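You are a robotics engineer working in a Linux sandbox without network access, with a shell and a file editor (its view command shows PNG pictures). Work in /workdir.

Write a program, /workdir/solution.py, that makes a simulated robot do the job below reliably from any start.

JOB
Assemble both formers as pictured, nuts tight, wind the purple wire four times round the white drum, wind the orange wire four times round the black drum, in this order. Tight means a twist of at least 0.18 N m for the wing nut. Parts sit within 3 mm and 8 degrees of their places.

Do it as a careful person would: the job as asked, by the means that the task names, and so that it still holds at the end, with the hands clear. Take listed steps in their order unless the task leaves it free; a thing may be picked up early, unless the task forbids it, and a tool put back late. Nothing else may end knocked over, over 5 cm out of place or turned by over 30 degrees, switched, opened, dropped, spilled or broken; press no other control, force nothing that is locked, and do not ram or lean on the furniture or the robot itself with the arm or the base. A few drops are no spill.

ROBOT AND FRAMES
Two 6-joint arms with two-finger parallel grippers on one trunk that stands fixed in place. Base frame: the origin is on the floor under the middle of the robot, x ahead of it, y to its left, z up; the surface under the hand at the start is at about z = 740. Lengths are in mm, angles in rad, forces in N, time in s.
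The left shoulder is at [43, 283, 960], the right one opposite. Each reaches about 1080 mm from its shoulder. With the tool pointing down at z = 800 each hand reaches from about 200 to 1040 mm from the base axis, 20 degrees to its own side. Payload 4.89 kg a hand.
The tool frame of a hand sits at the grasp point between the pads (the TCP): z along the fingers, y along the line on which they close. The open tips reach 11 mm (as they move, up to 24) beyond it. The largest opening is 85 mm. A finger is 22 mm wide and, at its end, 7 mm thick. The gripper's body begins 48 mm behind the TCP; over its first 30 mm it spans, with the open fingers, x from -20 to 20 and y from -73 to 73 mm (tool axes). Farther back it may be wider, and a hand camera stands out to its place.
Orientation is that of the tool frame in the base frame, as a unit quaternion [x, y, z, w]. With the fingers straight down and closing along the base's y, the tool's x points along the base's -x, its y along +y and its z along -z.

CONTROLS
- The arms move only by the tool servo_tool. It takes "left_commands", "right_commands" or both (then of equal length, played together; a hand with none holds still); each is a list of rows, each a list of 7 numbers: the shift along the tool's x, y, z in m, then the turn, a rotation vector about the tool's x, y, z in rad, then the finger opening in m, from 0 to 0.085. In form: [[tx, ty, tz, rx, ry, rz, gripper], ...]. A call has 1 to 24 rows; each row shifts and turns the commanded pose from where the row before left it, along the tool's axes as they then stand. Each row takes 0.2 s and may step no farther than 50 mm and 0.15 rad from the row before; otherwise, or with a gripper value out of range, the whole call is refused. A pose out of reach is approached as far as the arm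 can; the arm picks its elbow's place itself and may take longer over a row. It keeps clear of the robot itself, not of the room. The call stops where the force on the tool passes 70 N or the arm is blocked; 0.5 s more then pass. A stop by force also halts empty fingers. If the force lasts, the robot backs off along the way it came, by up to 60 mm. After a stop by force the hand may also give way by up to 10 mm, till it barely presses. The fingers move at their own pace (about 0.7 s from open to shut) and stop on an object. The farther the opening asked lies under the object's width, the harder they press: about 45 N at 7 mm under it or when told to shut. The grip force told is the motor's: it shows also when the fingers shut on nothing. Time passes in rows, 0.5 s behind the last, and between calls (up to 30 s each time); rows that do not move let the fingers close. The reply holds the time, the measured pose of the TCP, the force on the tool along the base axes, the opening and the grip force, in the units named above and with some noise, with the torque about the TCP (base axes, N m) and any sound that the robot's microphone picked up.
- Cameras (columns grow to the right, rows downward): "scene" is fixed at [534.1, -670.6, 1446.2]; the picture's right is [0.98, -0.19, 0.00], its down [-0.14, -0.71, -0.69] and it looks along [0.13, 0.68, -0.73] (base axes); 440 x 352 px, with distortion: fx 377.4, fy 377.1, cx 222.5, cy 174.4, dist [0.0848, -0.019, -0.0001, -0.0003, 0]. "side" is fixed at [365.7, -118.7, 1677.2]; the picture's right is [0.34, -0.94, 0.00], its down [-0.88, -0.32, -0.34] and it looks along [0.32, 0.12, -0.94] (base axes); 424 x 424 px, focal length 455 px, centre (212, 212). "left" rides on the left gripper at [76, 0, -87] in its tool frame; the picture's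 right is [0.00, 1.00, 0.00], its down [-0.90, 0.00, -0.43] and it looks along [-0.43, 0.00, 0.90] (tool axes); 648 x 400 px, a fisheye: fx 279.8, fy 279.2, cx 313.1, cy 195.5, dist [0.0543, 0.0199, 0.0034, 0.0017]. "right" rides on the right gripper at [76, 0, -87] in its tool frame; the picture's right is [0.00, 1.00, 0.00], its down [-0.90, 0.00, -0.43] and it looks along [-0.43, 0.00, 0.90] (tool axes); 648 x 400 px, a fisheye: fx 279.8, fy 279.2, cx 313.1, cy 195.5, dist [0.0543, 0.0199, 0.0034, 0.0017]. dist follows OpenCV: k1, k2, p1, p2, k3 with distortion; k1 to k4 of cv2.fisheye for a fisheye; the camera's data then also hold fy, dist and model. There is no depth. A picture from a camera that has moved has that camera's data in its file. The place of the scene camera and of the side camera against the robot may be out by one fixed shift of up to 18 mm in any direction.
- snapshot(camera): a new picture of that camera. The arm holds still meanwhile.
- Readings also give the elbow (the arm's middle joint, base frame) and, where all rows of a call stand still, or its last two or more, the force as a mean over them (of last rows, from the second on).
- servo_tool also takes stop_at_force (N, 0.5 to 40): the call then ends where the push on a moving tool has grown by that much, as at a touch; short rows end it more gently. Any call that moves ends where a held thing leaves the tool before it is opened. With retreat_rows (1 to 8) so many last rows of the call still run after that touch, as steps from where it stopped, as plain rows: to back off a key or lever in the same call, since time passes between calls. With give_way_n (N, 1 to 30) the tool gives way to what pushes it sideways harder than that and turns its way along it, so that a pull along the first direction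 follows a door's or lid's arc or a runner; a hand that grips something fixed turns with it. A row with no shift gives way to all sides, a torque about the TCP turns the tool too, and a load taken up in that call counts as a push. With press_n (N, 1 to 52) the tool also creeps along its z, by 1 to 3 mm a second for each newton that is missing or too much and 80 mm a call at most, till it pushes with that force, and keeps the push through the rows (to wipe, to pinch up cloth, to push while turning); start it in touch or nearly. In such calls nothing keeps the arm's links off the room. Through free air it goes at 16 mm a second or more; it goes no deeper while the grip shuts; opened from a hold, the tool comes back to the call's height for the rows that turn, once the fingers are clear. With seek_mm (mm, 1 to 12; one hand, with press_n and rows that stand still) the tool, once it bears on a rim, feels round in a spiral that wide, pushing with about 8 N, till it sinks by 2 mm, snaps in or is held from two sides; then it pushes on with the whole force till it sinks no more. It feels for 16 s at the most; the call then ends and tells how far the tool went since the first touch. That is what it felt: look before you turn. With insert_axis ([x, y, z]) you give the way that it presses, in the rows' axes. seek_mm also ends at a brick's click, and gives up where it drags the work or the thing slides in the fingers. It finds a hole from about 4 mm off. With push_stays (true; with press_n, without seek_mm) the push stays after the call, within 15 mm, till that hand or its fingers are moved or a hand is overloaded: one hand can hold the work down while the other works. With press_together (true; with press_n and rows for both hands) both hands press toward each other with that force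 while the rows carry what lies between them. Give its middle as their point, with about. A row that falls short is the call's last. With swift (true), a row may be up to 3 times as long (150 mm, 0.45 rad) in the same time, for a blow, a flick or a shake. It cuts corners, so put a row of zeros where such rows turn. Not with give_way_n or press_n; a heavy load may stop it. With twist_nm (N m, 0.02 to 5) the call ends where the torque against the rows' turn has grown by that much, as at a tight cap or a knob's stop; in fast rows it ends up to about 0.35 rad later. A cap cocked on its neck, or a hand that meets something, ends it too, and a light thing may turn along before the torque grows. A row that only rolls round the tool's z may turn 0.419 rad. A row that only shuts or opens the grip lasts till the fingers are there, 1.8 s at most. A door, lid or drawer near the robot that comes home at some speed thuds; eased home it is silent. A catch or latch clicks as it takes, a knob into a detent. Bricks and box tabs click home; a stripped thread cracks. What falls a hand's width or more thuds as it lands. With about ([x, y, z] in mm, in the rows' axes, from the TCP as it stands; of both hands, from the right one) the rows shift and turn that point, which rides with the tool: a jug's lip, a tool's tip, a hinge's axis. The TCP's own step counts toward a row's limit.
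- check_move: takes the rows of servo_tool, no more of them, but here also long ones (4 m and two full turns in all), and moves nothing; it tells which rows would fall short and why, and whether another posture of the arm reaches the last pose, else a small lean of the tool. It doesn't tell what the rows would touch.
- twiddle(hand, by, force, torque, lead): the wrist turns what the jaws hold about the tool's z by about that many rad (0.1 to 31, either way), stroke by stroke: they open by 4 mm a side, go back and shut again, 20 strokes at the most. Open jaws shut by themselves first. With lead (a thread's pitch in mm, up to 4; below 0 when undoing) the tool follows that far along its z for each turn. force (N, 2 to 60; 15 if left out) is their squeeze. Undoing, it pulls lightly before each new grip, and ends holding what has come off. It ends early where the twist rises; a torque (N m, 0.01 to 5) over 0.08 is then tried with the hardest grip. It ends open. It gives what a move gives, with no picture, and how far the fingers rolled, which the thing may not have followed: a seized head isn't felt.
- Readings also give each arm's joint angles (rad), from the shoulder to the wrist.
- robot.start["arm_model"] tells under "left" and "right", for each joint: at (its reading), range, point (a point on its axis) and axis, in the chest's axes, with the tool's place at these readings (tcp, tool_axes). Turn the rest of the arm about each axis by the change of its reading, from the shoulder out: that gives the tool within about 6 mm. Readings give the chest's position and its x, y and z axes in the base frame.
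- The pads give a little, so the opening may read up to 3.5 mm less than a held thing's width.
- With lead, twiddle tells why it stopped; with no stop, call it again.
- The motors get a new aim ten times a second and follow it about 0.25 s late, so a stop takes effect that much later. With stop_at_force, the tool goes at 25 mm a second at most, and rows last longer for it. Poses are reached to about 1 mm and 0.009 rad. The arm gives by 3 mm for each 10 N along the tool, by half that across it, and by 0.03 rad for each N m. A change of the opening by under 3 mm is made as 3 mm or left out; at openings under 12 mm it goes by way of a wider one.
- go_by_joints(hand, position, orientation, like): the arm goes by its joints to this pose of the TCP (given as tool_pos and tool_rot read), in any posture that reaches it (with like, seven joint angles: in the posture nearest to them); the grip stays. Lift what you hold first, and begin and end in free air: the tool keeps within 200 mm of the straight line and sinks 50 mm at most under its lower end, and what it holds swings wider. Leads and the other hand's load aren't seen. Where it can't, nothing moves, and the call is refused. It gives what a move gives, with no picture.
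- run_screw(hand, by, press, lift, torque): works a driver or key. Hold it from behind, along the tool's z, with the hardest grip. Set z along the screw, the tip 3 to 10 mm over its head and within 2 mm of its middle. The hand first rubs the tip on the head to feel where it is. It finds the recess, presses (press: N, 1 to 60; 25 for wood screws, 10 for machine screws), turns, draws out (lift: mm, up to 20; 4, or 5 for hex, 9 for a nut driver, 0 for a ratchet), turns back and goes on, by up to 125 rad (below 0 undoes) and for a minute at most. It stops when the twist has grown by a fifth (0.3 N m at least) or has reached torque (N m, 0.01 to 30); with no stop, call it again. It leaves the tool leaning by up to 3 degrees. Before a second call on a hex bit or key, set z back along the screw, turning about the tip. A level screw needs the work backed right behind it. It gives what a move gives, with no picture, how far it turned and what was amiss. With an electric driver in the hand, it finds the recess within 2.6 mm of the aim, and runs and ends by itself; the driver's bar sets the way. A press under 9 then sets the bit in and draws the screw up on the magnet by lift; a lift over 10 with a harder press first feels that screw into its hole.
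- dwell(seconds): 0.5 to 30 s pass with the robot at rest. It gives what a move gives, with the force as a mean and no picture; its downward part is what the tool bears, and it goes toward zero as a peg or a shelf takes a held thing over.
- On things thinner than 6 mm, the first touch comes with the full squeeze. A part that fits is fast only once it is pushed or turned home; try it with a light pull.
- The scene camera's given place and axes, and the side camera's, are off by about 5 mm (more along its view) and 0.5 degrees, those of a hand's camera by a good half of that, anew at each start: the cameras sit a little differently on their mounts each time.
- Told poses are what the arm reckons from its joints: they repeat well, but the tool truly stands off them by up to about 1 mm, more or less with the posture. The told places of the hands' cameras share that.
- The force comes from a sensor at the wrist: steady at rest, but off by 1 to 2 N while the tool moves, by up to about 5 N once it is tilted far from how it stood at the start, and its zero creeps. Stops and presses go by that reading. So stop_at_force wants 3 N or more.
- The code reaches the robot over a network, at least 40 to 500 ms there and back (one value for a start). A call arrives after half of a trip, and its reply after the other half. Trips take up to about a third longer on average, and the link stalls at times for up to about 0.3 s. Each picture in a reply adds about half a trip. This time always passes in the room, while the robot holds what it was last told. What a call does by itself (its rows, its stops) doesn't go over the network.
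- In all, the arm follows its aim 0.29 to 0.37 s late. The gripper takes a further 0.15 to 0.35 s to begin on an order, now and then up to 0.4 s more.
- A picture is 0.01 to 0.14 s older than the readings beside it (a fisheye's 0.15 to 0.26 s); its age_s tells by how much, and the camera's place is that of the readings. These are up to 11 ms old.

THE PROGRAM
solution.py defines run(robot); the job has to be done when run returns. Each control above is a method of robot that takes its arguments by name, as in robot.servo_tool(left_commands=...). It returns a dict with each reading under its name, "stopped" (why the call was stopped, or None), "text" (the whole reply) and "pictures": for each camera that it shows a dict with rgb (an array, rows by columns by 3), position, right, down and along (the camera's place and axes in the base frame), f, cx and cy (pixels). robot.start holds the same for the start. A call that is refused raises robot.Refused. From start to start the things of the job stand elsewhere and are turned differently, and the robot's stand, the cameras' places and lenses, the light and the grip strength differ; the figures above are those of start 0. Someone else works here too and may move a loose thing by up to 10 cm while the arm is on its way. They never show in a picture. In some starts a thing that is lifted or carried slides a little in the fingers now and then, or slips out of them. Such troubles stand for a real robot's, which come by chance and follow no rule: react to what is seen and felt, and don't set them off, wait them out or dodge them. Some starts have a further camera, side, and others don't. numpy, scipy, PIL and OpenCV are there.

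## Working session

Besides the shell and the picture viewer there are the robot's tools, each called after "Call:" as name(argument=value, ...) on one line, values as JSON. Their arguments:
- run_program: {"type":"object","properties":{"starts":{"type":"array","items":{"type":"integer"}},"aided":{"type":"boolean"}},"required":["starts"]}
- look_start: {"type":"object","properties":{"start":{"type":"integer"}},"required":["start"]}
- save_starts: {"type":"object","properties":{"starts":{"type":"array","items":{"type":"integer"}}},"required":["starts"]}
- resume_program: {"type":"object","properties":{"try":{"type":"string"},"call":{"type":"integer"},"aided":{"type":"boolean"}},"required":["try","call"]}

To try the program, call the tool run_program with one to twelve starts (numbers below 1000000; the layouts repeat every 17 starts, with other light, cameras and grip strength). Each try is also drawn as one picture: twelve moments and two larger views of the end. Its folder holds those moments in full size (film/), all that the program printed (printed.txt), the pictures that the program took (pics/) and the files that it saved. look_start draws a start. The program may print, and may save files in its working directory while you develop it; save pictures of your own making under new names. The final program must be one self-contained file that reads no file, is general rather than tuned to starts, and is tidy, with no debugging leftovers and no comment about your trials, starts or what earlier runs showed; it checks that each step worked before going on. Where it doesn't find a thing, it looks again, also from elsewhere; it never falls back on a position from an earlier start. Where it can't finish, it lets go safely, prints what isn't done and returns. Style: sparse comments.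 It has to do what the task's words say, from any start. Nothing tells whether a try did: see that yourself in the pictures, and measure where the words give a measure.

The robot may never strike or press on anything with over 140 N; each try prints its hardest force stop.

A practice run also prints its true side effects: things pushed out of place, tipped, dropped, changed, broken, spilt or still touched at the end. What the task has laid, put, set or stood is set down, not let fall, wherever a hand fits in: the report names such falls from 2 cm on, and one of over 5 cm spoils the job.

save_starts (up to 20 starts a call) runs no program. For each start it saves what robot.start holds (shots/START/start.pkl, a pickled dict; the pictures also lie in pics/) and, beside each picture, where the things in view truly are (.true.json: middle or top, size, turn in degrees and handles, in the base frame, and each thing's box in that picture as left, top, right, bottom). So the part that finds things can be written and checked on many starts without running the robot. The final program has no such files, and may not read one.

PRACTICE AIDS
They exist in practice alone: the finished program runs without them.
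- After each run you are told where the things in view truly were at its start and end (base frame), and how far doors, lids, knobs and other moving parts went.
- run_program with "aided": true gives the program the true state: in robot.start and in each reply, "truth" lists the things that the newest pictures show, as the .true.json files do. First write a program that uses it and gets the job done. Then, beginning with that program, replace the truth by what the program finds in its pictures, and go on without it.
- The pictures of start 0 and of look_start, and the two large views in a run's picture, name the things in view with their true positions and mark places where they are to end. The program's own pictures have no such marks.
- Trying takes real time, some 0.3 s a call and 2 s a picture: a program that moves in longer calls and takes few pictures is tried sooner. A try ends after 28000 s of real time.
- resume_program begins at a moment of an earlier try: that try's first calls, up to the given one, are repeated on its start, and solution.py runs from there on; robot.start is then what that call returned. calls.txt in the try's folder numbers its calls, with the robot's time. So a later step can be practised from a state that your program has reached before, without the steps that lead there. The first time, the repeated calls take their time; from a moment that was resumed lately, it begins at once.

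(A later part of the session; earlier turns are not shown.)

```bash
cd /workdir && cat src/vision.py
```

```text
def polygon(corners, z, sign, spacing=1.5, margin=1.0, closed=True):
    """Edge points of an anticlockwise outline: x, y, z, outward normal, and +1 where the inside is brighter."""
    corners, rows = np.array(corners, float), []
    for a, b in list(zip(corners, np.roll(corners, -1, 0)))[:None if closed else -1]:
        length = np.linalg.norm(b - a)
        way = (b - a) / length
        for s in np.linspace(margin, length - margin, max(2, int(length / spacing))):
            rows.append([*(a + s * way), z, way[1], -way[0], 0, sign])
    return np.array(rows)


def box(x, y, half_x, half_y):
    return [(x - half_x, y - half_y), (x + half_x, y - half_y), (x + half_x, y + half_y), (x - half_x, y + half_y)]


def circle(x, y, radius, z, sign, spacing=1.5):
    angles = np.linspace(0, 2 * PI, 4 * int(np.ceil(PI * radius / 2 / spacing)), endpoint=False)
    normals = zip(np.cos(angles), np.sin(angles))
    return np.array([[x + radius * c, y + radius * s, z, c, s, 0, sign] for c, s in normals])


def repeated(edges, times):
    turns = [about_z(2 * PI * k / times).T for k in range(times)]
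    return np.vstack([np.hstack([edges[:, :3] @ t, edges[:, 3:6] @ t, edges[:, 6:]]) for t in turns])


def axes_of(pose):
    """A pose is a position, a yaw, and tilts about the part's own x and y."""
    return about_z(pose[3]) @ Rotation.from_rotvec([pose[4], pose[5], 0]).as_matrix()


def placed(edges, pose):
    axes = axes_of(pose)
    return np.hstack([pose[:3] + edges[:, :3] @ axes.T, edges[:, 3:6] @ axes.T, edges[:, 6:]])


def cast(points, eye, level):
    return eye[:2] + (points[:, :2] - eye[:2]) * (eye[2] - level) / (eye[2] - points[:, 2:])


def faces(view, edges):
    """Which edges have their wall turned to the camera."""
    return ((view.place - edges[:, :3]) * edges[:, 3:6]).sum(1) > 0


def plan(centre, half, step, z):
    """A level grid of points whose rows run along x and whose columns run along y."""
    x, y = (c + step * np.arange(-int(h / step), int(h / step) + 1) for c, h in zip(centre, half))
    return np.dstack([*np.meshgrid(x, y, indexing='ij'), np.full((len(x), len(y)), float(z))])


def slopes(views, channel, grid, floor):
    """Direction fields of the edges on a plan, and its mean brightness, over the views that show each cell."""
    total, weight = np.zeros((5,) + grid.shape[:2], np.float32), np.full(grid.shape[:2], 1e-3, np.float32)
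    for view in views:
        values, seen = view.sample(grid, channel(view))
        u, v = np.gradient(cv2.GaussianBlur(values, (0, 0), 0.8))
        size = np.hypot(u, v) + floor
        u, v = u / size, v / size
        way = view.place - grid
        trust = cv2.erode(seen.astype(np.float32), np.ones((5, 5))) * (300 * way[..., 2] / (way**2).sum(2))**2
        total += trust * np.array([u, v, u * u - v * v, 2 * u * v, values])
        weight += trust
    return total / weight


def match(fields, edges, step, yaws):
    """At each cell of a plan: how well the edges agree with the fields, and at which yaw."""
    n = int(np.hypot(edges[:, 0], edges[:, 1]).max() / step) + 2
    best, turn = np.full(fields[0].shape, -1.0), np.zeros(fields[0].shape)
    for yaw in yaws:
        x, y, _, nx, ny, _, sign = placed(edges, np.array([0, 0, 0, yaw, 0, 0])).T
        cells = (np.round(x / step).astype(int) + n, np.round(y / step).astype(int) + n)
        either, score = sign == 0, 0
        for field, weight in zip(fields, (-sign * nx, -sign * ny, either * (nx * nx - ny * ny), either * 2 * nx * ny)):
            if weight.any():
                kernel = np.zeros((2 * n + 1, 2 * n + 1), np.float32)
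                np.add.at(kernel, cells, weight / len(edges))
                score = score + cv2.filter2D(field, -1, kernel, borderType=cv2.BORDER_CONSTANT)
        turn[score > best] = yaw
        best = np.maximum(best, score)
    return best, turn


def find_edges(view, image, edges, reach):
    """For each edge point: whether a step in brightness lies near, its pixel and normal, and whether it is in view."""
    points, normals, signs = edges[:, :3], edges[:, 3:6], edges[:, 6:]
    pixels = view.project(points)
    along = view.project(points + 0.1 * np.cross(UP, normals)) - pixels
    across = along[:, ::-1] * [1, -1] / np.linalg.norm(along, axis=1, keepdims=True)
    scale = ((view.project(points + 0.1 * normals) - pixels) * across).sum(1) / 0.1
    across *= np.sign(scale)[:, None]
    reach = np.maximum(reach * np.abs(scale), 1.2)
    offsets = 0.5 * np.arange(-int(2 * reach.max()) - 2, int(2 * reach.max()) + 3)
    line = (pixels[:, None] + offsets[:, None] * across[:, None]).astype(np.float32)
    profile = cv2.remap(image, line, None, cv2.INTER_CUBIC)
    slope = ndimage.gaussian_filter1d(profile, 1.6, axis=1, order=1, mode='nearest')
    slope = np.where(signs == 0, np.abs(slope), -signs * slope)
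    near = np.abs(offsets) <= reach[:, None]
    k, rows = np.argmax(np.where(near, slope, -np.inf), 1), np.arange(len(edges))
    a, b, c = slope[rows, k - 1], slope[rows, k], slope[rows, k + 1]
    seen = ((cv2.remap(view.clear, line, None, cv2.INTER_NEAREST) > 0) | ~near).all(1)
    good = seen & (b >= a) & (b > c) & (b > 0.4 + 0.01 * profile[rows, k])
    shift = offsets[k] + 0.25 * (a - c) / np.where(good, a - 2 * b + c, 1)
    return good, pixels + shift[:, None] * across, across, seen


def fit(views, channel, outline, pose, spread, reaches, camera=None):
    """Fits a pose, and on request the camera's error, to the edges of outline(view, pose) in the views.

    Gives the pose, the share of the visible edge that was confirmed, and the camera's error."""
    start = np.concatenate([pose, [0.0], np.zeros(6) if camera is None else camera])
    prior = np.concatenate([pose, np.zeros(7)])
    spread = np.concatenate([spread, [0.5], np.zeros(6) if camera is None else CAMERA_SPREAD])
    free, state = spread > 0, start.copy()

    def misfit(values):
        state[free] = values
        errors = []
        for view, edges, pixels, across in found:
            if camera is not None:
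                view.correct(state[7:])
            miss = ((view.project(placed(edges, state)[:, :3]) - pixels) * across).sum(1)
            errors.append((miss + state[6] * edges[:, 6]) / 0.4)
        errors = np.concatenate(errors)
        errors /= (1 + errors**2 / softness**2)**0.375
        return np.concatenate([errors, 2 * (values - prior[free]) / spread[free]])

    for reach in reaches:
        found, visible, softness = [], 0, 1 + reach
        for view in views:
            edges = outline(view, state[:6])
            good, pixels, across, seen = find_edges(view, channel(view), placed(edges, state), reach)
            found.append((view, edges[good], pixels[good], across[good]))
            visible += seen.sum()
        errors = misfit(least_squares(misfit, state[free], x_scale=spread[free], max_nfev=12).x)[:-free.sum()]
    return state[:6], (np.abs(errors) < 1.6).sum() / max(visible, 0.4 * len(edges)), state[7:]


CAMERA_SPREAD = np.array([3.0, 3.0, 3.0, 0.006, 0.006, 0.006])
POST_OFFSET, PLATE_HALF, FLANGE_RADIUS = 110.0, (58.4, 175.7), 49.3
LEAFLET_WIDTH, FAR_OFF = 426.0, (2000.0, 0.0)
PLATE_RIM = polygon(box(0, 0, *PLATE_HALF), 7.1, -1, 5.0, 4.0)
FLANGES = np.vstack([circle(0, s * POST_OFFSET, FLANGE_RADIUS, 13.8, 1, 3.0) for s in (-1, 1)])
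MARKS = np.vstack([circle(0, -POST_OFFSET, 26.85, 14.3, -1, 2.0)]
                  + [polygon(box(-40.1, s * 29.75, 8.1, 22.15), 8.2, 1, 2.0, 2.0) for s in (-1, 1)])


def plate_outline(view, pose):
    rim = PLATE_RIM.copy()
    rim[faces(view, placed(rim, pose)), 2] = 0.9
    return np.vstack([rim, FLANGES[~faces(view, placed(FLANGES, pose))], MARKS])


def find_plate(views, table):
    """The rough pose of the plate, with the large former on its +y side, or None."""
    grid = plan((750, 0), (380, 520), 3.0, table + PLATE_TOP)
    fields = slopes(views, lambda view: np.log((view.rgb[..., 0] + 8) / (view.rgb[..., 1] + 8)), grid, 0.02)
    score, turn = match(fields, np.vstack([PLATE_RIM, FLANGES]), 3.0, rad(np.arange(-90, 90, 3)))
    cell = np.unravel_index(score.argmax(), score.shape)
    pose = np.array([*grid[cell][:2], table, turn[cell], 0, 0])
    rings = [placed(circle(0, s * POST_OFFSET, 20, FLANGE_TOP, 0), pose)[:, :3].reshape(4, -1, 3) for s in (1, -1)]
    tones = [slopes(views, grey, ring, 1)[4].mean() for ring in rings]
    pose[3] += PI * (tones[0] < tones[1])
    return pose if score[cell] > 0.3 else None


def grey(view):
    return view.tone.mean(2)


def shade(view, channel=grey):
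    return np.log(channel(view).clip(0) + 10)


def red(view):
    return view.tone[..., 0].copy()


def yellow(view):
    return 60 + 0.5 * (view.tone[..., 0] + view.tone[..., 1]) - view.tone[..., 2]


def drum_edges(radius, sign, slot_halves):
    rim, (inner, outer) = circle(0, 0, radius, 45, sign), slot_halves
    corners = [(radius - 1, outer), (12.1, inner), (12.1, -inner), (radius - 1, -outer)]
    slot = polygon(corners, 45, sign, 1.2, closed=False)
    slots = repeated(slot * [1, 1, 1, 1, 1, 1, -1], 4)
    return np.vstack([rim[np.abs(rim[:, :2]).min(1) > 4.5], slots, polygon(box(0, 0, 6.4, 6.4), 45, -1, 0.8, 1.2)])


def lying_drum_edges(radius, sign, view, pose):
    """The outline of a drum on its side, cast from the camera on the level of its axis. A white one's ends are dull."""
    eye, rims = (view.place - pose[:3]) @ axes_of(pose), []
    for end in (1, -1):
        angles = np.arctan2(eye[1], eye[2] - radius) + end * np.linspace(-1.45, 1.45, 15)
        if sign < 0 and end * eye[0] > 22.5:
            angles = angles[::-1] + PI
        rims += [(22.5 * end, radius * np.sin(angle), radius * (1 + np.cos(angle))) for angle in angles]
    return polygon(cast(np.array(rims), eye, radius), radius, sign, 2.0, 1.0)


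def nut_pieces(pitch, roll):
    """The corners of the hub and the wings of a nut that has fallen towards +x, with the wings' tips at x = 0."""
    profile = ((8.6, -4.5), (13.3, 3.7), (20, 3.7), (20, -3.5), (13, -12.5), (9, -14.8))
    wing = np.array([(x, y, z) for y, z in profile for x in (-1.65, 1.65)])
    hub = np.vstack([circle(0, 0, 9, z, 0, 2.4)[:, :3] for z in (-16, -5)])
    pieces = [Rotation.from_euler('zy', [roll, pitch]).apply(piece) for piece in (hub, wing, wing * [1, -1, 1])]
    return [piece - np.vstack(pieces)[:, 2].min() * UP for piece in pieces]


def lying_nut_edges(pieces, view, pose):
    eye, outlines = (view.place - pose[:3]) @ axes_of(pose), []
    for piece in pieces:
        hull = cv2.convexHull(cast(piece, eye, 8.0).astype(np.float32))[:, 0]
        sides = hull - np.roll(hull, 1, 0)
        ends = np.cumsum(np.linalg.norm(sides, axis=1))
        s = np.arange(0.5, ends[-1], 1.2)
        i = np.searchsorted(ends, s)
        way = sides[i] / np.linalg.norm(sides[i], axis=1, keepdims=True)
        points, zero = hull[i] - (ends[i] - s)[:, None] * way, np.zeros(len(s))
        edges = np.column_stack([points, zero + 8, way[:, 1], -way[:, 0], zero, zero])
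        if outlines:
            edges = edges[((edges[:, None, :2] - outlines[0][:, :2]) * outlines[0][:, 3:5]).sum(2).max(1) > 0.8]
        outlines.append(edges)
    return np.vstack(outlines)


@dataclass(eq=False)
class Grip:
    """A way to take a part where it is that wide, with the middle of the finger tips at a place in the part's frame.

    The hand may be turned by the turns (in steps of 15 degrees), tilted along its x and heeled along its y."""
    width: float
    place: tuple
    turns: tuple
    tilts: list
    heels: tuple = (0.0,)


@dataclass(eq=False)
class Kind:
    """A kind of part. Heights count from its foot, and tones limit its face's brightness, the table's being 100.

    The first of its grips is the usual one, and the opening belongs to that."""
    name: str
    height: float
    face: float
    period: float
    edges: object
    channel: object
    tones: tuple
    cell: float
    discs: list
    opening: float
    grips: list
    seat: float = 0.0
    upright: 'Kind' = None

    @property
    def sort(self):
        return self.upright or self

    @property
    def width(self):
        return self.grips[0].width


RING = circle(0, 0, 9.15, 11, 1, 1.0)
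NUT_EDGES = np.vstack([circle(0, 0, 3.8, 11, -1, 0.7), RING[np.abs(RING[:, 1]) > 3.5],
                       repeated(polygon(box(16.3, 0, 3.3, 1.65), 20, 1, 1.0, 0.7), 2)])
STAR_EDGES = np.vstack([repeated(polygon([(16, 0), (34.6, 23.3), (23.3, 34.6), (0, 16)], 9, 1, closed=False), 4),
                        polygon(box(0, 0, 6.4, 6.4), 9, -1, 0.8, 1.2)])
STEPS, HEELS = np.linspace(-1, 1, 9), (-0.35, -0.18, 0.0, 0.18, 0.35)
ANY, ALONG, ACROSS = tuple(range(24)), (0, 12), (6, 18)
WHITE = Kind('white drum', height=45, face=45, period=PI / 2, edges=drum_edges(27.0, 1, (2.45, 2.95)),
             channel=grey, tones=(100, 400), cell=1.5, discs=[(0, 0, 27)], opening=72, seat=14,
             grips=[Grip(53.5, (0, 0, 22.9), ANY, 0.6 * STEPS)])
BLACK = Kind('black drum', height=45, face=45, period=PI / 2, edges=drum_edges(20.9, 0, (3.1, 3.2)),
             channel=grey, tones=(0, 85), cell=1.5, discs=[(0, 0, 21)], opening=60, seat=14,
             grips=[Grip(41.5, (0, 0, 21.8), ANY, 0.6 * STEPS)])
STAR = Kind('star', height=9, face=9, period=PI / 2, edges=STAR_EDGES, channel=yellow, tones=(100, 400), cell=2.0,
            discs=[(0, 0, 21)] + [(*xy, 13) for xy in box(0, 0, 22, 22)], opening=68, seat=59,
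            grips=[Grip(48.5, (0, 0, 1.3), ALONG + ACROSS, 0.22 * STEPS)]
            + [Grip(20, -26 * heading(k * PI / 12), (k,), 0.7 * STEPS[5:]) for k in (3, 9, 15, 21)])
NUT = Kind('nut', height=20, face=11, period=PI, edges=NUT_EDGES, channel=grey, tones=(40, 400), cell=1.0,
           discs=[(0, 0, 9.5), (-14, 0, 6), (14, 0, 6)], opening=32, seat=68,
           grips=[Grip(18, (0, 0, 2.7), ALONG, [*0.45 * STEPS, 0.56]),
                  Grip(40, (0, 0, 11.5), ACROSS, [*0.45 * STEPS, 0.56])])
LYING_WHITE = Kind('toppled white drum', height=54, face=45, period=PI, edges=partial(lying_drum_edges, 27, 1),
                   channel=grey, tones=(115, 400), cell=3.0, discs=[(0, 0, 35)], opening=72, upright=WHITE,
                   grips=[Grip(53.5, (0, 0, 19.9), ALONG, 0.6 * STEPS[4:], HEELS),
                          Grip(45, (0, 0, 19), ACROSS, 0.6 * STEPS[4:])])
LYING_BLACK = Kind('toppled black drum', height=42, face=30, period=PI, edges=partial(lying_drum_edges, 21, -1),
                   channel=grey, tones=(0, 75), cell=3.0, discs=[(0, 0, 31)], opening=60, upright=BLACK,
                   grips=[Grip(41.5, (0, 0, 13.8), ALONG, 0.6 * STEPS[4:], HEELS),
                          Grip(45, (0, 0, 14), ACROSS, 0.6 * STEPS[4:])])
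LYING_NUTS = tuple(
    Kind('toppled nut', height=18, face=8, period=2 * PI, edges=partial(lying_nut_edges, nut_pieces(pitch, roll)),
         channel=grey, tones=(0, 400), cell=2.0, discs=[(-10, 0, 10), (-3, -13, 8), (-3, 13, 8)],
         opening=width + 12, upright=NUT,
         grips=[Grip(width, (-4, 12.6 * roll, rise), (11, 12, 13), 0.3 * STEPS[4:]),
                Grip(15, (-8, 0, 4), ACROSS, 0.3 * STEPS[4:])])
    for pitch, roll, width, rise in ((PI / 2, 0.38, 28, 7.3), (PI / 2, -0.38, 28, 7.3), (2.25, 0, 40, 2.0)))
STANDING, LYING = (WHITE, BLACK, STAR, NUT), (LYING_WHITE, LYING_BLACK, *LYING_NUTS)


def refine(views, kind, pose, reaches=(3.0, 1.5, 1.0), spread=(5, 5, 0, 0.15, 0, 0)):
    """The fitted pose of a part, and the share of its edges that the views confirm."""
    outline = kind.edges if kind.upright else lambda view, _: kind.edges
    return fit(views, kind.channel, outline, pose, np.array(spread, float), reaches)[:2]


def showing(views, point):
    return [view for view in views if view.sample(point[None, None])[1].all()]


def wing_yaw(views, pose):
    """The direction in which a nut's wing tips outshine what lies beside them."""
    yaws = np.arange(0, PI, rad(2))
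    spots = np.array([(s * x, y, 20.0) for y in (0, -3.6, 3.6) for s in (-1, 1) for x in (14.5, 16.5, 18.5)])
    grid = np.array([pose[:3] + spots @ about_z(yaw).T for yaw in yaws])
    contrast = 0 * yaws
    for view in views:
        values, seen = view.sample(grid, grey(view))
        values = np.log(values.clip(0) + 10).reshape(-1, 3, 2, 3).mean(3)
        contrast += ((values[:, 0] - values[:, 1:].max(1)) * seen.reshape(-1, 3, 2, 3)[:, 0].all(2)).mean(1)
    return yaws[contrast.argmax()]


def peaks(score, least, apart, most):
    cells = np.argwhere((score > least) & (score == ndimage.maximum_filter(score, apart)))
    return sorted(map(tuple, cells), key=lambda cell: -score[cell])[:most]


def find_parts(views, kind, grid, least, tilted=False):
    """The merits and poses of the places on a plan at which at least that share of a part's edges is confirmed."""
    if kind.upright:
        return (find_lying_nuts if kind.upright is NUT else find_lying_drums)(views, kind, grid)
    fields = slopes(views, partial(shade, channel=kind.channel), grid + kind.face * UP, 0.025 * kind.cell)
    if kind is NUT:
        score, turn = match(fields, np.vstack([circle(0, 0, 3.8, 0, -1, 0.7), RING]), kind.cell, [0.0])
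    else:
        score, turn = match(fields, kind.edges, kind.cell, np.arange(0, kind.period, rad(6)))
    ring = np.hypot(*np.meshgrid(*[np.arange(-12, 13) * kind.cell] * 2)) - (6.5 if kind is NUT else 11)
    ring = (np.abs(ring) < 1.5).astype(np.float32)
    tone = np.exp(cv2.filter2D(fields[4], -1, ring / ring.sum())) - 10
    score *= (kind.tones[0] < tone) & (tone < kind.tones[1])
    found = []
    for cell in peaks(score, 0.16 if tilted else 0.24, int(30 / kind.cell), 10 if tilted else 7):
        pose = np.array([*grid[cell], turn[cell], 0, 0])
        near = showing(views, pose[:3] + kind.face * UP)
        if not near:
            continue
        if kind is NUT:
            pose[3] = wing_yaw(near, pose)
        pose, share = refine(near, kind, pose)
        if tilted and len(near) > 2:
            other, its_share = refine(near, kind, pose, (5, 4, 3, 1.5, 1), (6, 6, 8, 0.15, 0.25, 0.25))
            if its_share > max(share + 0.1, 0.52):
                pose, share = other, its_share
        if share >= least:
            found.append((share * score[cell], pose))
    return found


def find_lying_drums(views, kind, grid):
    tone = cv2.blur(slopes(views, grey, grid + kind.face * UP, 1.0)[4], (11, 11))
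    contrast = np.abs(tone - cv2.blur(tone, (31, 31))) * (kind.tones[0] < tone) * (tone < kind.tones[1])
    found = []
    for cell in peaks(contrast, 8, 11, 10):
        near = showing(views, grid[cell] + kind.face * UP)
        for yaw in np.arange(6) * PI / 6 if near else ():
            start = np.array([*grid[cell], yaw, 0, 0])
            pose, share = refine(near, kind, start, (10, 6, 3, 2), (15, 15, 5, 0.5, 0, 0.15))
            if share > 0.5:
                found.append((0.6 * share, pose))
    return found


def corners(views, grid):
    """How much most views show, round each cell of a plan, of edges that run in more than one direction."""
    maps = []
    for view in views:
        values, seen = view.sample(grid, shade(view))
        u, v = np.gradient(cv2.GaussianBlur(values, (0, 0), 0.8))
        a, b, c = (cv2.GaussianBlur(p * q / (np.hypot(u, v) + 0.06)**2, (0, 0), 4) for p, q in ((u, u), (v, v), (u, v)))
        maps.append(np.ma.array(a + b - np.hypot(a - b, 2 * c), mask=ndimage.maximum_filter(~seen, 13)))
    return np.ma.median(np.ma.stack(maps), 0).filled(0)


def find_lying_nuts(views, kind, grid):
    found = []
    for cell in peaks(corners(views, grid + kind.face * UP), 0.15, 15, 14):
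        centre = grid[cell] + kind.face * UP
        near = sorted(showing(views, centre), key=lambda view: np.linalg.norm(view.place - centre))[:6]
        patch = plan(centre, (42, 42), 1.0, centre[2])
        fields, options = [slopes([view], shade, patch, 0.012) for view in near], []
        for yaw in np.arange(24) * PI / 12 if near else ():
            pose = np.array([*grid[cell], yaw, 0, 0])
            scores = [match(field, kind.edges(view, pose), 1.0, [yaw])[0] for view, field in zip(near, fields)]
            score = np.mean(scores, 0)[24:-24, 24:-24]
            pose[:2] = patch[24:, 24:][np.unravel_index(score.argmax(), score.shape)][:2]
            options.append((score.max(), pose))
        for score, pose in sorted(options, key=lambda option: -option[0])[:2]:
            pose, share = refine(near, kind, pose, (2, 1.5, 1), (3, 3, 2, 0.15, 0, 0))
            if share > 0.56:
                found.append((share * score, pose))
    return found


def find_leaflet(views, plate):
    """The middle of the leaflet's foot, which is far off if there is none."""
    grid = plan(plate[:2] + [270, 0], (190, 480), 3.0, plate[2])
    slope = slopes(views, grey, grid, 3.0)[0]
    edge = cv2.blur(slope, (80, 1)).max(1)
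    rows = np.flatnonzero(edge > max(0.5, 0.8 * edge.max()))
    if not len(rows):
        return FAR_OFF
    foot = slope[max(rows[0] - 3, 0):rows[0] + 5].max(0)
    return grid[rows[0], ndimage.uniform_filter1d(foot, int(LEAFLET_WIDTH / 3)).argmax(), :2] - (5, 0)


def wire_ridges(view, colour, grid):
    """How strongly each cell of a plan shows a thin line of that colour, and which cells are in view."""
    values, seen = view.sample(grid, np.log(view.tone + 10) @ np.array(colour, np.float32))
    ground = cv2.morphologyEx(cv2.GaussianBlur(values, (0, 0), 1.5), cv2.MORPH_OPEN, np.ones((11, 11)))
    return cv2.GaussianBlur(values - ground, (0, 0), 1.0) * seen, seen


def wire_ends(view, colour, grid):
    """The wire's middle line from each end that is in view, as points 2 mm apart."""
    ridges, seen = wire_ridges(view, colour, grid)
    inside = ndimage.binary_erosion(seen, iterations=8)
    labels = ndimage.label(ridges > 0.07, np.ones((3, 3)))[0]
    lines = []
    for label in np.flatnonzero(np.bincount(labels.ravel())[1:] > 150) + 1:
        cells = (labels == label) & (ridges > 0.35 * np.percentile(ridges[labels == label], 90))
        points, weights = grid[cells], ridges[cells]
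        tree = cKDTree(points)
        links = tree.sparse_distance_matrix(tree, 3.0).tocsr()
        way = dijkstra(links, indices=weights.argmax())
        for _ in range(2):
            end = np.where(np.isfinite(way), way, -1).argmax()
            way = dijkstra(links, indices=end)
            linked = np.isfinite(way)
            bins = (way[linked] / 2).astype(int)
            if bins.max() > 35 and linked.sum() < 18 * bins.max() and inside[cells][end]:
                mass = np.bincount(bins, weights[linked])
                line = np.array([np.bincount(bins, (weights * c)[linked]) for c in points.T]).T[mass > 0]
                lines.append(line / mass[mass > 0, None])
    return lines


def shows_wire(view, colour, point, radius):
    """Whether a thin line of that colour passes a point within that radius."""
    tint = cv2.GaussianBlur(np.log(view.tone + 10) @ np.array(colour, np.float32), (0, 0), 0.8)
    ridges = cv2.morphologyEx(tint, cv2.MORPH_TOPHAT, np.ones((15, 15))) * view.clear
    pixels = np.argwhere(ridges > 0.2)[:, ::-1]
    radius *= view.focal[0] / np.linalg.norm(point - view.place)
    return (np.linalg.norm(pixels - view.project(point), axis=1) < radius).sum() > radius


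PURPLE, ORANGE = (0.4, -1.0, 0.6), (1.0, -0.35, -0.65)
```

```bash
cd /workdir && sed -n 1,520p src/job.py
```

```text
def hand_points(opening):
    """Points on the fingers, the gripper's body and its camera, in the tool frame."""
    g, tip = opening / 2, tip_reach(opening)
    depths = np.concatenate([np.arange(0, 48, 6.0), np.arange(48, 220, 10.0)])
    half_x = np.interp(depths, [0, 30, 38, 90, 130], [11, 11, 20, 22, 40])
    half_y = np.interp(depths, [0, 19, 36, 44, 60, 85, 130], [g + 7.5, g + 14, g + 18, g + 32, g + 38, 74, 45])
    points = [(x, s * y, tip - d) for d, hx, hy in zip(depths, half_x, half_y) for x in (-hx, 0, hx) for s in (-1, 1)
              for y in ((g, hy) if d < 65 else (0, hy / 2, hy))]
    points += [(x, y, z) for x, z in ((40, -70), (70, -68), (98, -80), (98, -115)) for y in (-25, 0, 25)]
    return np.array(points, float)


@dataclass(eq=False)
class Part:
    kind: Kind
    pose: np.ndarray

    def outline(self):
        rims = [circle(x, y, radius, z, 0, 8.0) for x, y, radius in self.kind.discs for z in (0, self.kind.height)]
        return placed(np.vstack(rims), self.pose)[:, :3]


@dataclass(eq=False)
class Former:
    """Its post stands at the plate's +y or -y end. The hand has to go round by turns to leave four on its drum."""
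    name: str
    end: float
    drum: Kind
    wire: str
    colour: tuple
    turns: float
    mounted: list


@dataclass(eq=False)
class Grasp:
    arm: Arm
    hover: np.ndarray
    pos: np.ndarray
    yaw: float
    lean: np.ndarray
    opening: float
    width: float
    usual: bool
    direct: bool


class Hold:
    """How a part sits in a hand."""

    def __init__(self, arm, kind, pose):
        self.arm, self.kind = arm, kind
        self.offset, self.turn = (arm.pos - pose[:3]) @ axes_of(pose), axes_of(pose).T @ arm.rot

    def pose(self):
        axes = self.arm.rot @ self.turn.T
        yaw = np.arctan2(axes[1, 0] - axes[0, 1], axes[0, 0] + axes[1, 1])
        tilt = Rotation.from_matrix(about_z(-yaw) @ axes).as_rotvec()
        return np.array([*(self.arm.pos - axes @ self.offset), yaw, *tilt[:2]])

    def tool(self, foot, yaw):
        """The tool's position, yaw and lean with the part upright at that place."""
        pos = foot + about_z(yaw) @ self.offset
        return (pos, *self.arm.split(pos, about_z(yaw) @ self.turn))


class Bench:
    """What is known of the things on the table, and the ways to learn it."""

    def __init__(self, robot):
        self.arms = [Arm(robot, 'left'), Arm(robot, 'right')]
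        self.formers = [Former('large', 1, WHITE, 'purple', PURPLE, 4.39, []),
                        Former('small', -1, BLACK, 'orange', ORANGE, 4.48, [])]
        self.plates, self.parts, self.misses = {}, [], []
        self.table, self.leaflet, self.searches = 740.0, FAR_OFF, 0

    @property
    def floor(self):
        return self.table + TRAVEL

    @property
    def plate(self):
        return self.plates[self.arms[0]]

    def post(self, former, plate=None):
        plate = self.plate if plate is None else plate
        return plate[:3] + former.end * POST_OFFSET * heading(plate[3] + PI / 2)

    def hands(self, former):
        """The arm on the former's side, and the other."""
        return self.arms[::1 if self.post(former)[1] > self.plate[1] else -1]

    def ground(self, points):
        x, y = np.moveaxis(np.abs((points - self.plate[:3]) @ about_z(self.plate[3]))[..., :2], -1, 0)
        level = np.where((x < PLATE_HALF[0]) & (y < PLATE_HALF[1]), PLATE_TOP, 0.0)
        return self.table + np.where(np.hypot(x, y - POST_OFFSET) < FLANGE_RADIUS, FLANGE_TOP, level)

    def from_leaflet(self, points):
        """How far points lie before or beside the leaflet, which leans back."""
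        x, y, z = (points - at(self.leaflet, self.table)).T
        return np.maximum(0.5 * z - x, np.abs(y) - LEAFLET_WIDTH / 2 - 10)

    def clearance(self, points, but=None, plate=True):
        """The least distance from points to the things on the table."""
        discs = []
        for former in self.formers:
            heights = [(FLANGE_RADIUS, FLANGE_TOP), (9, STUD_TOP)]
            heights += [(43 if kind is STAR else 27, kind.seat + kind.height) for kind in former.mounted]
            discs += [(*self.post(former)[:2], radius, self.table + top) for radius, top in heights]
        for part in self.parts:
            if part is not but:
                top, turn = part.pose[2] + part.kind.height, about_z(part.pose[3])[:2, :2]
                discs += [(*(part.pose[:2] + turn @ (x, y)), radius, top) for x, y, radius in part.kind.discs]
        discs = np.array(discs)
        beside = np.linalg.norm(points[:, None, :2] - discs[:, :2], axis=2) - discs[:, 2]
        least = np.maximum(beside, points[:, 2:] - discs[:, 3]).min()
        if plate:
            local = (points - self.plate[:3]) @ about_z(self.plate[3])
            least = min(least, (np.abs(local) - [*PLATE_HALF, PLATE_TOP]).max(1).min())
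        return min(least, self.from_leaflet(points).min())

    def room(self, pos, yaw, lean, opening, **options):
        return self.clearance(pos + hand_points(opening) @ attitude(yaw, lean).T, **options)

    def park(self, arm):
        home = np.array([430.0, 430.0 * arm.side, self.table + 280])
        if np.linalg.norm(arm.pos - home) > 10:
            arm.travel(home, 0.0, (0, 0), self.floor)

    def bring(self, arm, pos, yaw, lean, opening=None):
        """Takes a hand to a pose over the things, with the other out of its way."""
        self.park(self.arms[arm is self.arms[0]])
        arm.travel(pos, yaw, lean, self.floor, opening)

    def looks(self, arm, aims):
        """Pictures for those aims (target, distance, yaw, lean) that the arm can take."""
        views = []
        for target, *rest in aims:
            pose = arm.viewpoint(at(target, self.table), *rest)
            if pose is not None:
                self.bring(arm, *pose, 85.0)
                views.append(arm.look())
        return views

    def wide_aims(self, arm, spots=((130, 140), (-80, 110)), yaw=0.0):
        return [(self.plates[arm][:2] + (x, y * arm.side), 360, yaw) for x, y in spots]

    def calibrate(self, arm):
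        """Finds the plate, and from several views of it how the hand's camera sits on its mount."""
        views, plate = [], None
        for x, y in ((680, 80), (800, 250), (560, 200), (800, -50)):
            views += self.looks(arm, [((x, y * arm.side), 430, 0.0)])
            plate = find_plate(views, self.table)
            if plate is not None:
                break
        else:
            raise Trouble('the plate was not found')
        self.plates[arm] = plate
        near = plate[:2] + (0, 75 * arm.side)
        pan = arm.pan(near)
        stances = ((0, 0, 240), (-1.9, -0.3, 270), (-0.6, 0.4, 240), (1.0, -0.3, 270), (2.4, 0.2, 240))
        aims = [(near, distance, pan + turn, tilt * heading(pan + turn)[:2]) for turn, tilt, distance in stances]
        views += self.looks(arm, self.wide_aims(arm) + aims)
        spread = np.array([20, 20, 3, 0.1, 0, 0])
        plate, share, error = fit(views, red, plate_outline, plate, spread, (9, 5, 3, 1.5, 1), np.zeros(6))
        if share < 0.5:
            raise Trouble('the plate was not seen well enough')
        colours, seen = views[0].sample(plan(plate, (150, 330), 5.0, plate[2]))
        self.plates[arm], arm.camera_error, arm.table_colour = plate, error, np.median(colours[seen], 0)
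        for view in views:
            view.correct(error)
            view.balance(arm.table_colour)
        return views

    def survey(self):
        views = [view for arm in self.arms for view in self.calibrate(arm)]
        self.table = np.mean([plate[2] for plate in self.plates.values()])
        self.leaflet = find_leaflet(views, self.plate)
        self.parts = self.scan(views, self.plate[:2] + (30, 0), (260, 480), 0.45)

    def search(self):
        """Takes stock of the loose parts anew, from more places and each time with the cameras turned another way."""
        views, turn = [], (0.0, 0.6, -0.6)[self.searches % 3]
        self.searches += 1
        for arm in sorted(self.arms, key=lambda arm: arm.pos[2]):
            aims = self.wide_aims(arm, ((130, 140), (-80, 110), (-80, 300), (170, 300)), turn * arm.side)
            middle = self.plates[arm][:2]
            views += self.looks(arm, aims + [(middle, 300, arm.pan(middle) + turn * arm.side)])
        self.parts = self.scan(views, self.plate[:2] + (40, 0), (300, 560), 0.42, fallen=True)

    def scan(self, views, centre, half, least, fallen=False):
        """The loose parts that the views show; with fallen, also those that lie tilted, toppled or on a star."""
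        parts = []
        for sort in STANDING:
            missing = sum(sort in (former.drum, STAR, NUT) and sort not in former.mounted for former in self.formers)
            found = []
            for kind in STANDING + LYING * fallen:
                if kind.sort is sort and len(self.apart([item for item in found if item[0] > 0.3], parts)) < missing:
                    grids = [plan(centre, half, kind.cell, self.table)]
                    grids[0][..., 2] = self.ground(grids[0])
                    if fallen and sort is NUT:
                        grids += [plan(self.post(former), (65, 65), kind.cell, self.table + NUT.seat)
                                  for former in self.formers if former.mounted[-1:] == [STAR]]
                    hits = [hit for grid in grids for hit in find_parts(views, kind, grid, least, tilted=fallen)]
                    for merit, pose in hits:
                        misses = sum(np.linalg.norm(pose[:2] - place) < 12 for place in self.misses * fallen)
                        found.append((merit * 0.7**misses, Part(kind, pose)))
            parts += self.apart(found, parts)[:missing]
        return parts

    def apart(self, found, others):
        """Of parts with their merits, the best first, those that share their place with nothing else."""
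        parts = []
        for _, part in sorted(found, key=lambda item: -item[0]):
            places = [self.post(former) for former in self.formers] + [other.pose[:3] for other in others + parts]
            distances = [np.linalg.norm((part.pose[:3] - place)[:2]) for place in places]
            if min(distances) > 15 and self.from_leaflet(part.pose[:3]) > -10:
                parts.append(part)
        return parts

    def look_closely(self, arm, part):
        """Updates the part and its neighbours from one picture; False if the part is not in it."""
        view = arm.look()
        fresh, stale = self.scan([view], part.pose, (135, 135), 0.62), list(self.parts)
        if part.kind.upright or part.pose[2] > self.ground(part.pose[:3]) + 1.5 or part.pose[4:].any():
            pose, share = refine([view], part.kind, part.pose, (4, 2.5, 1.5))
            if share > 0.4:
                part.pose = pose
                return True
        pairs = [(np.linalg.norm((new.pose - old.pose)[:2]), new, old)
                 for new, old in product(fresh, stale) if new.kind is old.kind]
        for distance, new, old in sorted(pairs, key=lambda pair: pair[0]):
            if distance < 130 and new in fresh and old in stale:
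                old.pose = new.pose
                fresh.remove(new)
                stale.remove(old)
        self.parts += fresh
        return part not in stale


class Assembly:
    """Puts the parts on the posts."""

    def __init__(self, bench):
        self.bench, self.hold, self.load, self.tried = bench, None, None, []

    def grasps(self, part, former, arms):
        """The ways to take a part, with their costs. A direct grasp also serves to mount it."""
        bench, kind = self.bench, part.kind
        foot, axes = part.pose[:3], axes_of(part.pose)
        askew = np.hypot(*part.pose[4:]) > 0.04
        ways = [(grip, *way) for grip in kind.grips for way in product(grip.turns, grip.tilts, grip.heels)]
        for arm, (grip, k, tilt, heel) in product(arms, ways):
            width, usual = grip.width, grip is kind.grips[0]
            rise = max(grip.place[2], 1.0 + 2 * askew + 11 * np.sin(abs(tilt)))
            rot = axes @ about_z(k * PI / 12) @ attitude(0.0, (tilt, heel))
            pos = foot + axes @ at(grip.place, rise) - tip_reach(width) * rot[:, 2]
            yaw, lean = arm.split(pos, rot)
            hover = arm.near(at(pos, bench.floor), yaw, lean)
            if not (arm.reaches(hover, yaw, lean) and arm.reaches(pos + 25 * UP, yaw, lean)):
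                continue
            post = bench.post(former)
            direct = (usual and tilt == 0 and k % 6 == 0 and not (askew or kind.upright)
                      and arm.reaches(at(post, bench.floor + 15), arm.pan(post)))
            cost = 0.3 * abs(yaw - arm.pan(foot)) + (1.5 * (arm is not bench.hands(former)[0]) if direct else 3)
            if kind.upright:
                best_tilt = 0.0 if kind.upright is NUT else 0.38
                cost += 6 * (not usual) + 2 * (k % 6 > 0) + 10 * abs(heel) + 4 * abs(tilt - best_tilt)
            else:
                cost += 10 * abs(tilt) + 2 * (kind is STAR and not usual)
            cost += sum(3 for old in self.tried if np.linalg.norm(old.pos - pos) < 6 and abs(old.yaw - yaw) < 0.2)
            for opening, extra in ((width + kind.opening - kind.width, 0.0), (width + 7, 0.7)):
                room = min(bench.room(p, yaw, lean, opening, but=part, plate=foot[2] < bench.table + 7)
                           for p in (pos, (pos + 25 * UP + hover) / 2))
                if room > 0.8:
                    grasp = Grasp(arm, hover, pos, yaw, lean, opening, width, usual, direct)
                    yield cost + extra - min(room, 5), grasp

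    def best_grasp(self, part, former, arms):
        options = list(self.grasps(part, former, arms))
        if not options:
            self.bench.parts.remove(part)
            raise Trouble('no hand can take the %s' % part.kind.name)
        return min(options, key=lambda option: option[0])[1]

    def choose(self, kind, former):
        bench = self.bench
        if not any(part.kind.sort is kind for part in bench.parts):
            bench.search()
        parts = [part for part in bench.parts if part.kind.sort is kind]
        if not parts:
            raise Trouble('no %s was found' % kind.name)
        side = bench.hands(former)[0].side
        parts.sort(key=lambda part: -side * part.pose[1] - 500 * (part.pose[2] > bench.table + 4))
        return next((part for part in parts if any(self.grasps(part, former, bench.arms))), parts[0])

    def take(self, part, former):
        bench = self.bench
        bench.misses.append(part.pose[:2])
        for _ in range(4):
            grasp, before = self.best_grasp(part, former, bench.arms), part.pose
            arm = grasp.arm
            bench.bring(arm, grasp.hover, grasp.yaw, grasp.lean, 85.0)
            if not bench.look_closely(arm, part):
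                bench.parts.remove(part)
                raise Trouble('the %s is not where it was' % part.kind.name)
            if np.linalg.norm((part.pose - before)[:2]) < 8:
                break
        grasp = self.best_grasp(part, former, [arm])
        self.tried.append(grasp)
        arm.move(grasp.hover, grasp.yaw, grasp.lean, grasp.opening, within=1.5)
        way = [(pos, grasp.yaw, grasp.lean) for pos in (grasp.pos + 25 * UP, grasp.pos)]
        if not arm.follow(way, 6.0, stop_at_force=5):
            raise Trouble('the fingers met something on their way to the %s' % part.kind.name)
        if np.linalg.norm(arm.pos - grasp.pos) > 1.2:
            arm.move(grasp.pos, grasp.yaw, grasp.lean, within=1.0)
        arm.grip(grasp.width - SQUEEZE)
        if abs(arm.gap - grasp.width) > 3.5:
            arm.grip(grasp.opening)
            raise Trouble('the %s was not gripped well' % part.kind.name)
        bench.parts.remove(part)
        self.tried, bench.misses = [], []
        self.hold, self.load = Hold(arm, part.kind, part.pose), (part.outline() - arm.pos) @ arm.rot
        if part.kind.upright and grasp.usual:
            # Set down on its rim, well over half way up, it falls upright.
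            pose = np.array([*part.pose[:3], grasp.yaw + PI, 0, 1.0 + 0.5 * grasp.lean @ heading(grasp.yaw)[:2]])
            to_foot = 16 if part.kind.upright is NUT else 22.5
            pose[:3] += to_foot * heading(grasp.yaw) - part.kind.height / 2 * axes_of(pose)[:, 0]
            self.hold = Hold(arm, part.kind.upright, pose)
        return grasp

    def carry(self, pos, yaw, lean):
        """Carries the held part to a pose, no higher than the things on the table require."""
        bench, arm = self.bench, self.hold.arm
        body = np.vstack([hand_points(arm.gap), self.load])
        loose = bench.table + 10 + max([20] + [part.kind.height for part in bench.parts])
        steps = int(max(np.linalg.norm(pos - arm.pos) / 30, abs(yaw - arm.yaw) / 0.27)) + 2
        way = list(zip(*(np.linspace(a, b, steps) for a, b in zip((arm.pos, arm.yaw, arm.lean), (pos, yaw, lean)))))
        heights = []
        for point, *bearing in way:
            points = at(point, 0) + body @ attitude(*bearing).T
            levels = np.arange(loose - points[:, 2].min(), bench.floor, 6.0)
            heights.append(next((z for z in levels if bench.clearance(points + z * UP) > 12), bench.floor))
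        heights = ndimage.maximum_filter1d(heights, 3).clip([arm.pos[2]] + [0] * (steps - 2) + [pos[2]])
        way = [(arm.near(at(point, z), *bearing), *bearing) for (point, *bearing), z in zip(way, heights)]
        if not arm.follow(way, 32.0):
            raise Trouble('the %s hand was stopped: %s' % (arm.name, arm.stopped))
        arm.move(pos, yaw, lean)

    def look_in_hand(self):
        """Measures how the part sits in the fingers, and gives the picture. A slide must fit clearly better."""
        arm, kind = self.hold.arm, self.hold.kind
        view, expected = arm.look(), self.hold.pose()
        pose, share = refine([view], kind, expected, (2.5, 1.5, 0.7))
        if kind is NUT:
            pose = (pose + expected) / 2
        fits = [(pose, share)]
        for sunk in (0, 5):
            start = expected - [0, 0, sunk, 0, 0, 0]
            pose, share = refine([view], kind, start, (3, 2, 1, 0.7), (4, 4, 4, 0.1, 0.15, 0.15))
            fits.append((pose, share - 0.17))
        pose, share = max(fits, key=lambda item: item[1])
        if share > 0.4:
            self.hold = Hold(arm, kind, pose)
        return view

    def best_stand(self, feet, yaws, opening, prefer=0.0):
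        """Of the places and yaws given, the handiest for the held part: its foot and its yaw."""
        bench, hold, options = self.bench, self.hold, []
        arm = hold.arm
        for rank, foot in enumerate(feet):
            for part_yaw in yaws:
                pos, yaw, lean = hold.tool(foot, part_yaw)
                if arm.reaches(pos, yaw, lean) and arm.reaches(at(pos, bench.floor), yaw, lean):
                    room = bench.room(pos, yaw, lean, opening, plate=False)
                    options.append((-min(room, 6) + abs(yaw - arm.pan(pos) - prefer) + 0.2 * rank, foot, part_yaw))
        if not options:
            raise Trouble('the %s hand cannot bring the %s there' % (arm.name, hold.kind.name))
        return min(options, key=lambda option: option[0])[1:]

    def let_go(self, opening):
        arm, self.hold = self.hold.arm, None
        arm.grip(opening)
        arm.rise(self.bench.floor)

    def set_down(self, taker):
        """Stands the held part on the plate's middle, or else beside the plate, within the taker's reach."""
        bench, arm, kind = self.bench, self.hold.arm, self.hold.kind
        plate, opening = bench.plates[arm], min(arm.gap + 14, 85.0)
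        spots = [(0, 0), (-14, 8), (-20, 16), (-30, 16),
                 (-100, 0), (-100, 60), (-100, -60), (-140, 0), (110, 0), (110, 90)]
        feet = [plate[:3] + (x, y * taker.side, 0) for x, y in spots]
        feet = [at(foot, bench.ground(foot)) for foot in feet]
        size = max(np.hypot(x, y) + radius for x, y, radius in kind.discs)
        rim = circle(0, 0, size, 2, 0, 8.0)[:, :3]
        feet = [foot for foot in feet if taker.reaches(at(foot, bench.floor + 10), taker.pan(foot))
                and bench.clearance(foot + rim, plate=foot[2] < bench.table + 4) > 2]
        foot, yaw = self.best_stand(feet, plate[3] + np.arange(12) * PI / 6, opening)
        pos, *bearing = self.hold.tool(foot, yaw)
        self.carry(pos + 22 * UP, *bearing)
        if arm.lower(pos[2] + 8, step=4.0):
            arm.lower(pos[2] - 12, force=3.0, step=2.0)
        bench.parts.append(Part(kind, np.array([*foot, yaw, 0, 0])))
        self.let_go(opening)

    def over_post(self, former, yaw):
        """Centres the held part just over the stud, and gives the post's place as this hand sees it."""
        bench, arm = self.bench, self.hold.arm
        plate = bench.plates[arm]
        above = (STUD_TOP + 8) * UP
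        self.carry(*self.hold.tool(bench.post(former, plate) + above, yaw))
        view = self.look_in_hand()
        seen, share, _ = fit([view], red, plate_outline, plate, np.array([2, 2, 0, 0.002, 0, 0]), (2.5, 1.5, 1))
        post = bench.post(former, seen if share > 0.4 and np.linalg.norm(seen - plate) < 3 else plate)
        arm.move(*self.hold.tool(post + above, yaw), within=0.9)
        return post

    def slide_on(self, foot):
        """Lowers the held part until its foot is there, feeling for the hole where it bears on the post."""
        arm = self.hold.arm
        goal = foot[2] + arm.pos[2] - self.hold.pose()[2]
        for _ in range(3):
            arm.lower(goal - 4, step=4.0)
            bearing = arm.pos[2]
            if bearing < goal + 2:
                break
            arm.play(arm.still(3), press_n=10, seek_mm=3, insert_axis=list(-UP @ arm.rot))
            if arm.pos[2] > bearing - 4:
                break
        return arm.pos[2] < goal + 6.5 and np.linalg.norm((self.hold.pose()[:3] - foot)[:2]) < 4.5

    def put_on(self, former):
        bench, kind = self.bench, self.hold.kind
        plate = bench.plates[self.hold.arm]
        yaws = plate[3] + (np.arange(24) * PI / 12 if kind is NUT else np.arange(4) * PI / 2)
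        yaw = self.best_stand([bench.post(former) + kind.seat * UP], yaws, kind.opening, PI / 2 * (kind is NUT))[1]
        for nudge in (0.0, 0.03, -0.03):
            post = self.over_post(former, yaw + nudge)
            if self.slide_on(post + (NUT_START if kind is NUT else kind.seat) * UP):
                break
        else:
            raise Trouble('the %s would not go on the post' % kind.name)
        if kind is NUT:
            self.screw(self.hold.arm, post, NUT_START)
        else:
            self.let_go(kind.opening)

    def start_thread(self, arm):
        """Half a turn under a light push. Gives the stud's axis, and whether the thread stands a light pull."""
        before, down = arm.pos, -UP @ arm.rot
        rows = [[*(down * (PITCH / 2 + 1.2) / 24000), *(down * PI / 24), arm.opening / 1000]] * 24
        arm.play(rows, about=[(self.hold.pose()[:3] - arm.pos) @ arm.rot[:, 0], 0, 0])
        axis, height = (before + arm.pos) / 2, arm.pos[2]
        caught = not arm.lower(height + 5, force=6.0, step=2.5)
        if not caught:
            arm.lower(height - 3, force=4.0, step=2.5)
        return axis, caught

    def regrip(self, arm, axis, foot, yaw):
        arm.opening = 50.0
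        arm.play(arm.still(1) + arm.roll(arm.yaw - yaw, 0.4))
        arm.move(at(axis, foot + 28.5), yaw, (0, 0), within=1.2)
        zero = arm.twist
        arm.grip(NUT.width - SQUEEZE)
        if abs(arm.gap - NUT.width) > 3.5:
            arm.grip(50.0)
            raise Trouble('the nut was not found on the stud')
        self.hold = Hold(arm, NUT, np.array([*at(axis, foot), yaw, 0, 0]))
        return zero

    def stroke(self, arm, zero, pace):
        """Half a turn of the nut, in small steps once it bears; True if it is tight."""
        end, torque = arm.yaw - PI, 0.0
        while arm.yaw > end + 0.05 or (torque > 0.12 and arm.yaw > end - 1.0):
            if torque > 0.12 or not arm.play(arm.roll(arm.yaw - end, pace), twist_nm=0.14):
                arm.play(arm.roll(0.09, pace) + arm.still(3))
            torque = arm.twist - zero
            if torque > TIGHT:
                return True
        return False

    def screw(self, arm, post, height):
        """Turns the held nut, which stands at that height on the stud, until it is tight, and lets it go."""
        start = arm.yaw
        for _ in range(4):
            axis, caught = self.start_thread(arm) if height > NUT.seat + 3 else (arm.pos, True)
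            if caught:
                break
            if self.hold.pose()[2] > post[2] + NUT_START + 2.5:
                raise Trouble('the nut sits askew on the stud')
            self.regrip(arm, axis, post[2] + height, start)
        else:
            raise Trouble('the nut did not catch on the thread')
        try:
            for half_turns in range(1, 18):
                free = max(height - NUT.seat - half_turns * PITCH / 2, 0.0)
                zero = self.regrip(arm, axis, post[2] + NUT.seat + free, start)
                if self.stroke(arm, zero, 0.4 if free > 1.5 else 0.14):
                    return
            raise Trouble('the nut did not get tight')
        finally:
            self.let_go(50.0)

    def resume_screwing(self, arm, former, pose):
        post = self.bench.post(former, self.bench.plates[arm])
        yaw = arm.pan(post) + PI / 2 + wrap(pose[3] - arm.pan(post) - PI / 2, PI)
        arm.move(arm.pos, yaw, (0, 0), 50.0)
        self.regrip(arm, pose[:2], pose[2], yaw)
        self.screw(arm, post, pose[2] - post[2])

    def on_post(self, arm, kind, former):
        """The pose in which a picture from above shows the part on the post, or None."""
        bench = self.bench
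        post, yaw = bench.post(former, bench.plates[arm]), bench.plates[arm][3]
        for turn in (0.0, 1.2 * np.sign(arm.pan(post) - arm.yaw)):
            bench.bring(arm, at(post, bench.floor), arm.yaw + turn, (0, 0), min(kind.opening + 18, 85.0))
            view, fits = arm.look(), []
            for height in (kind.seat, NUT_START if kind is NUT else SHOULDER):
```

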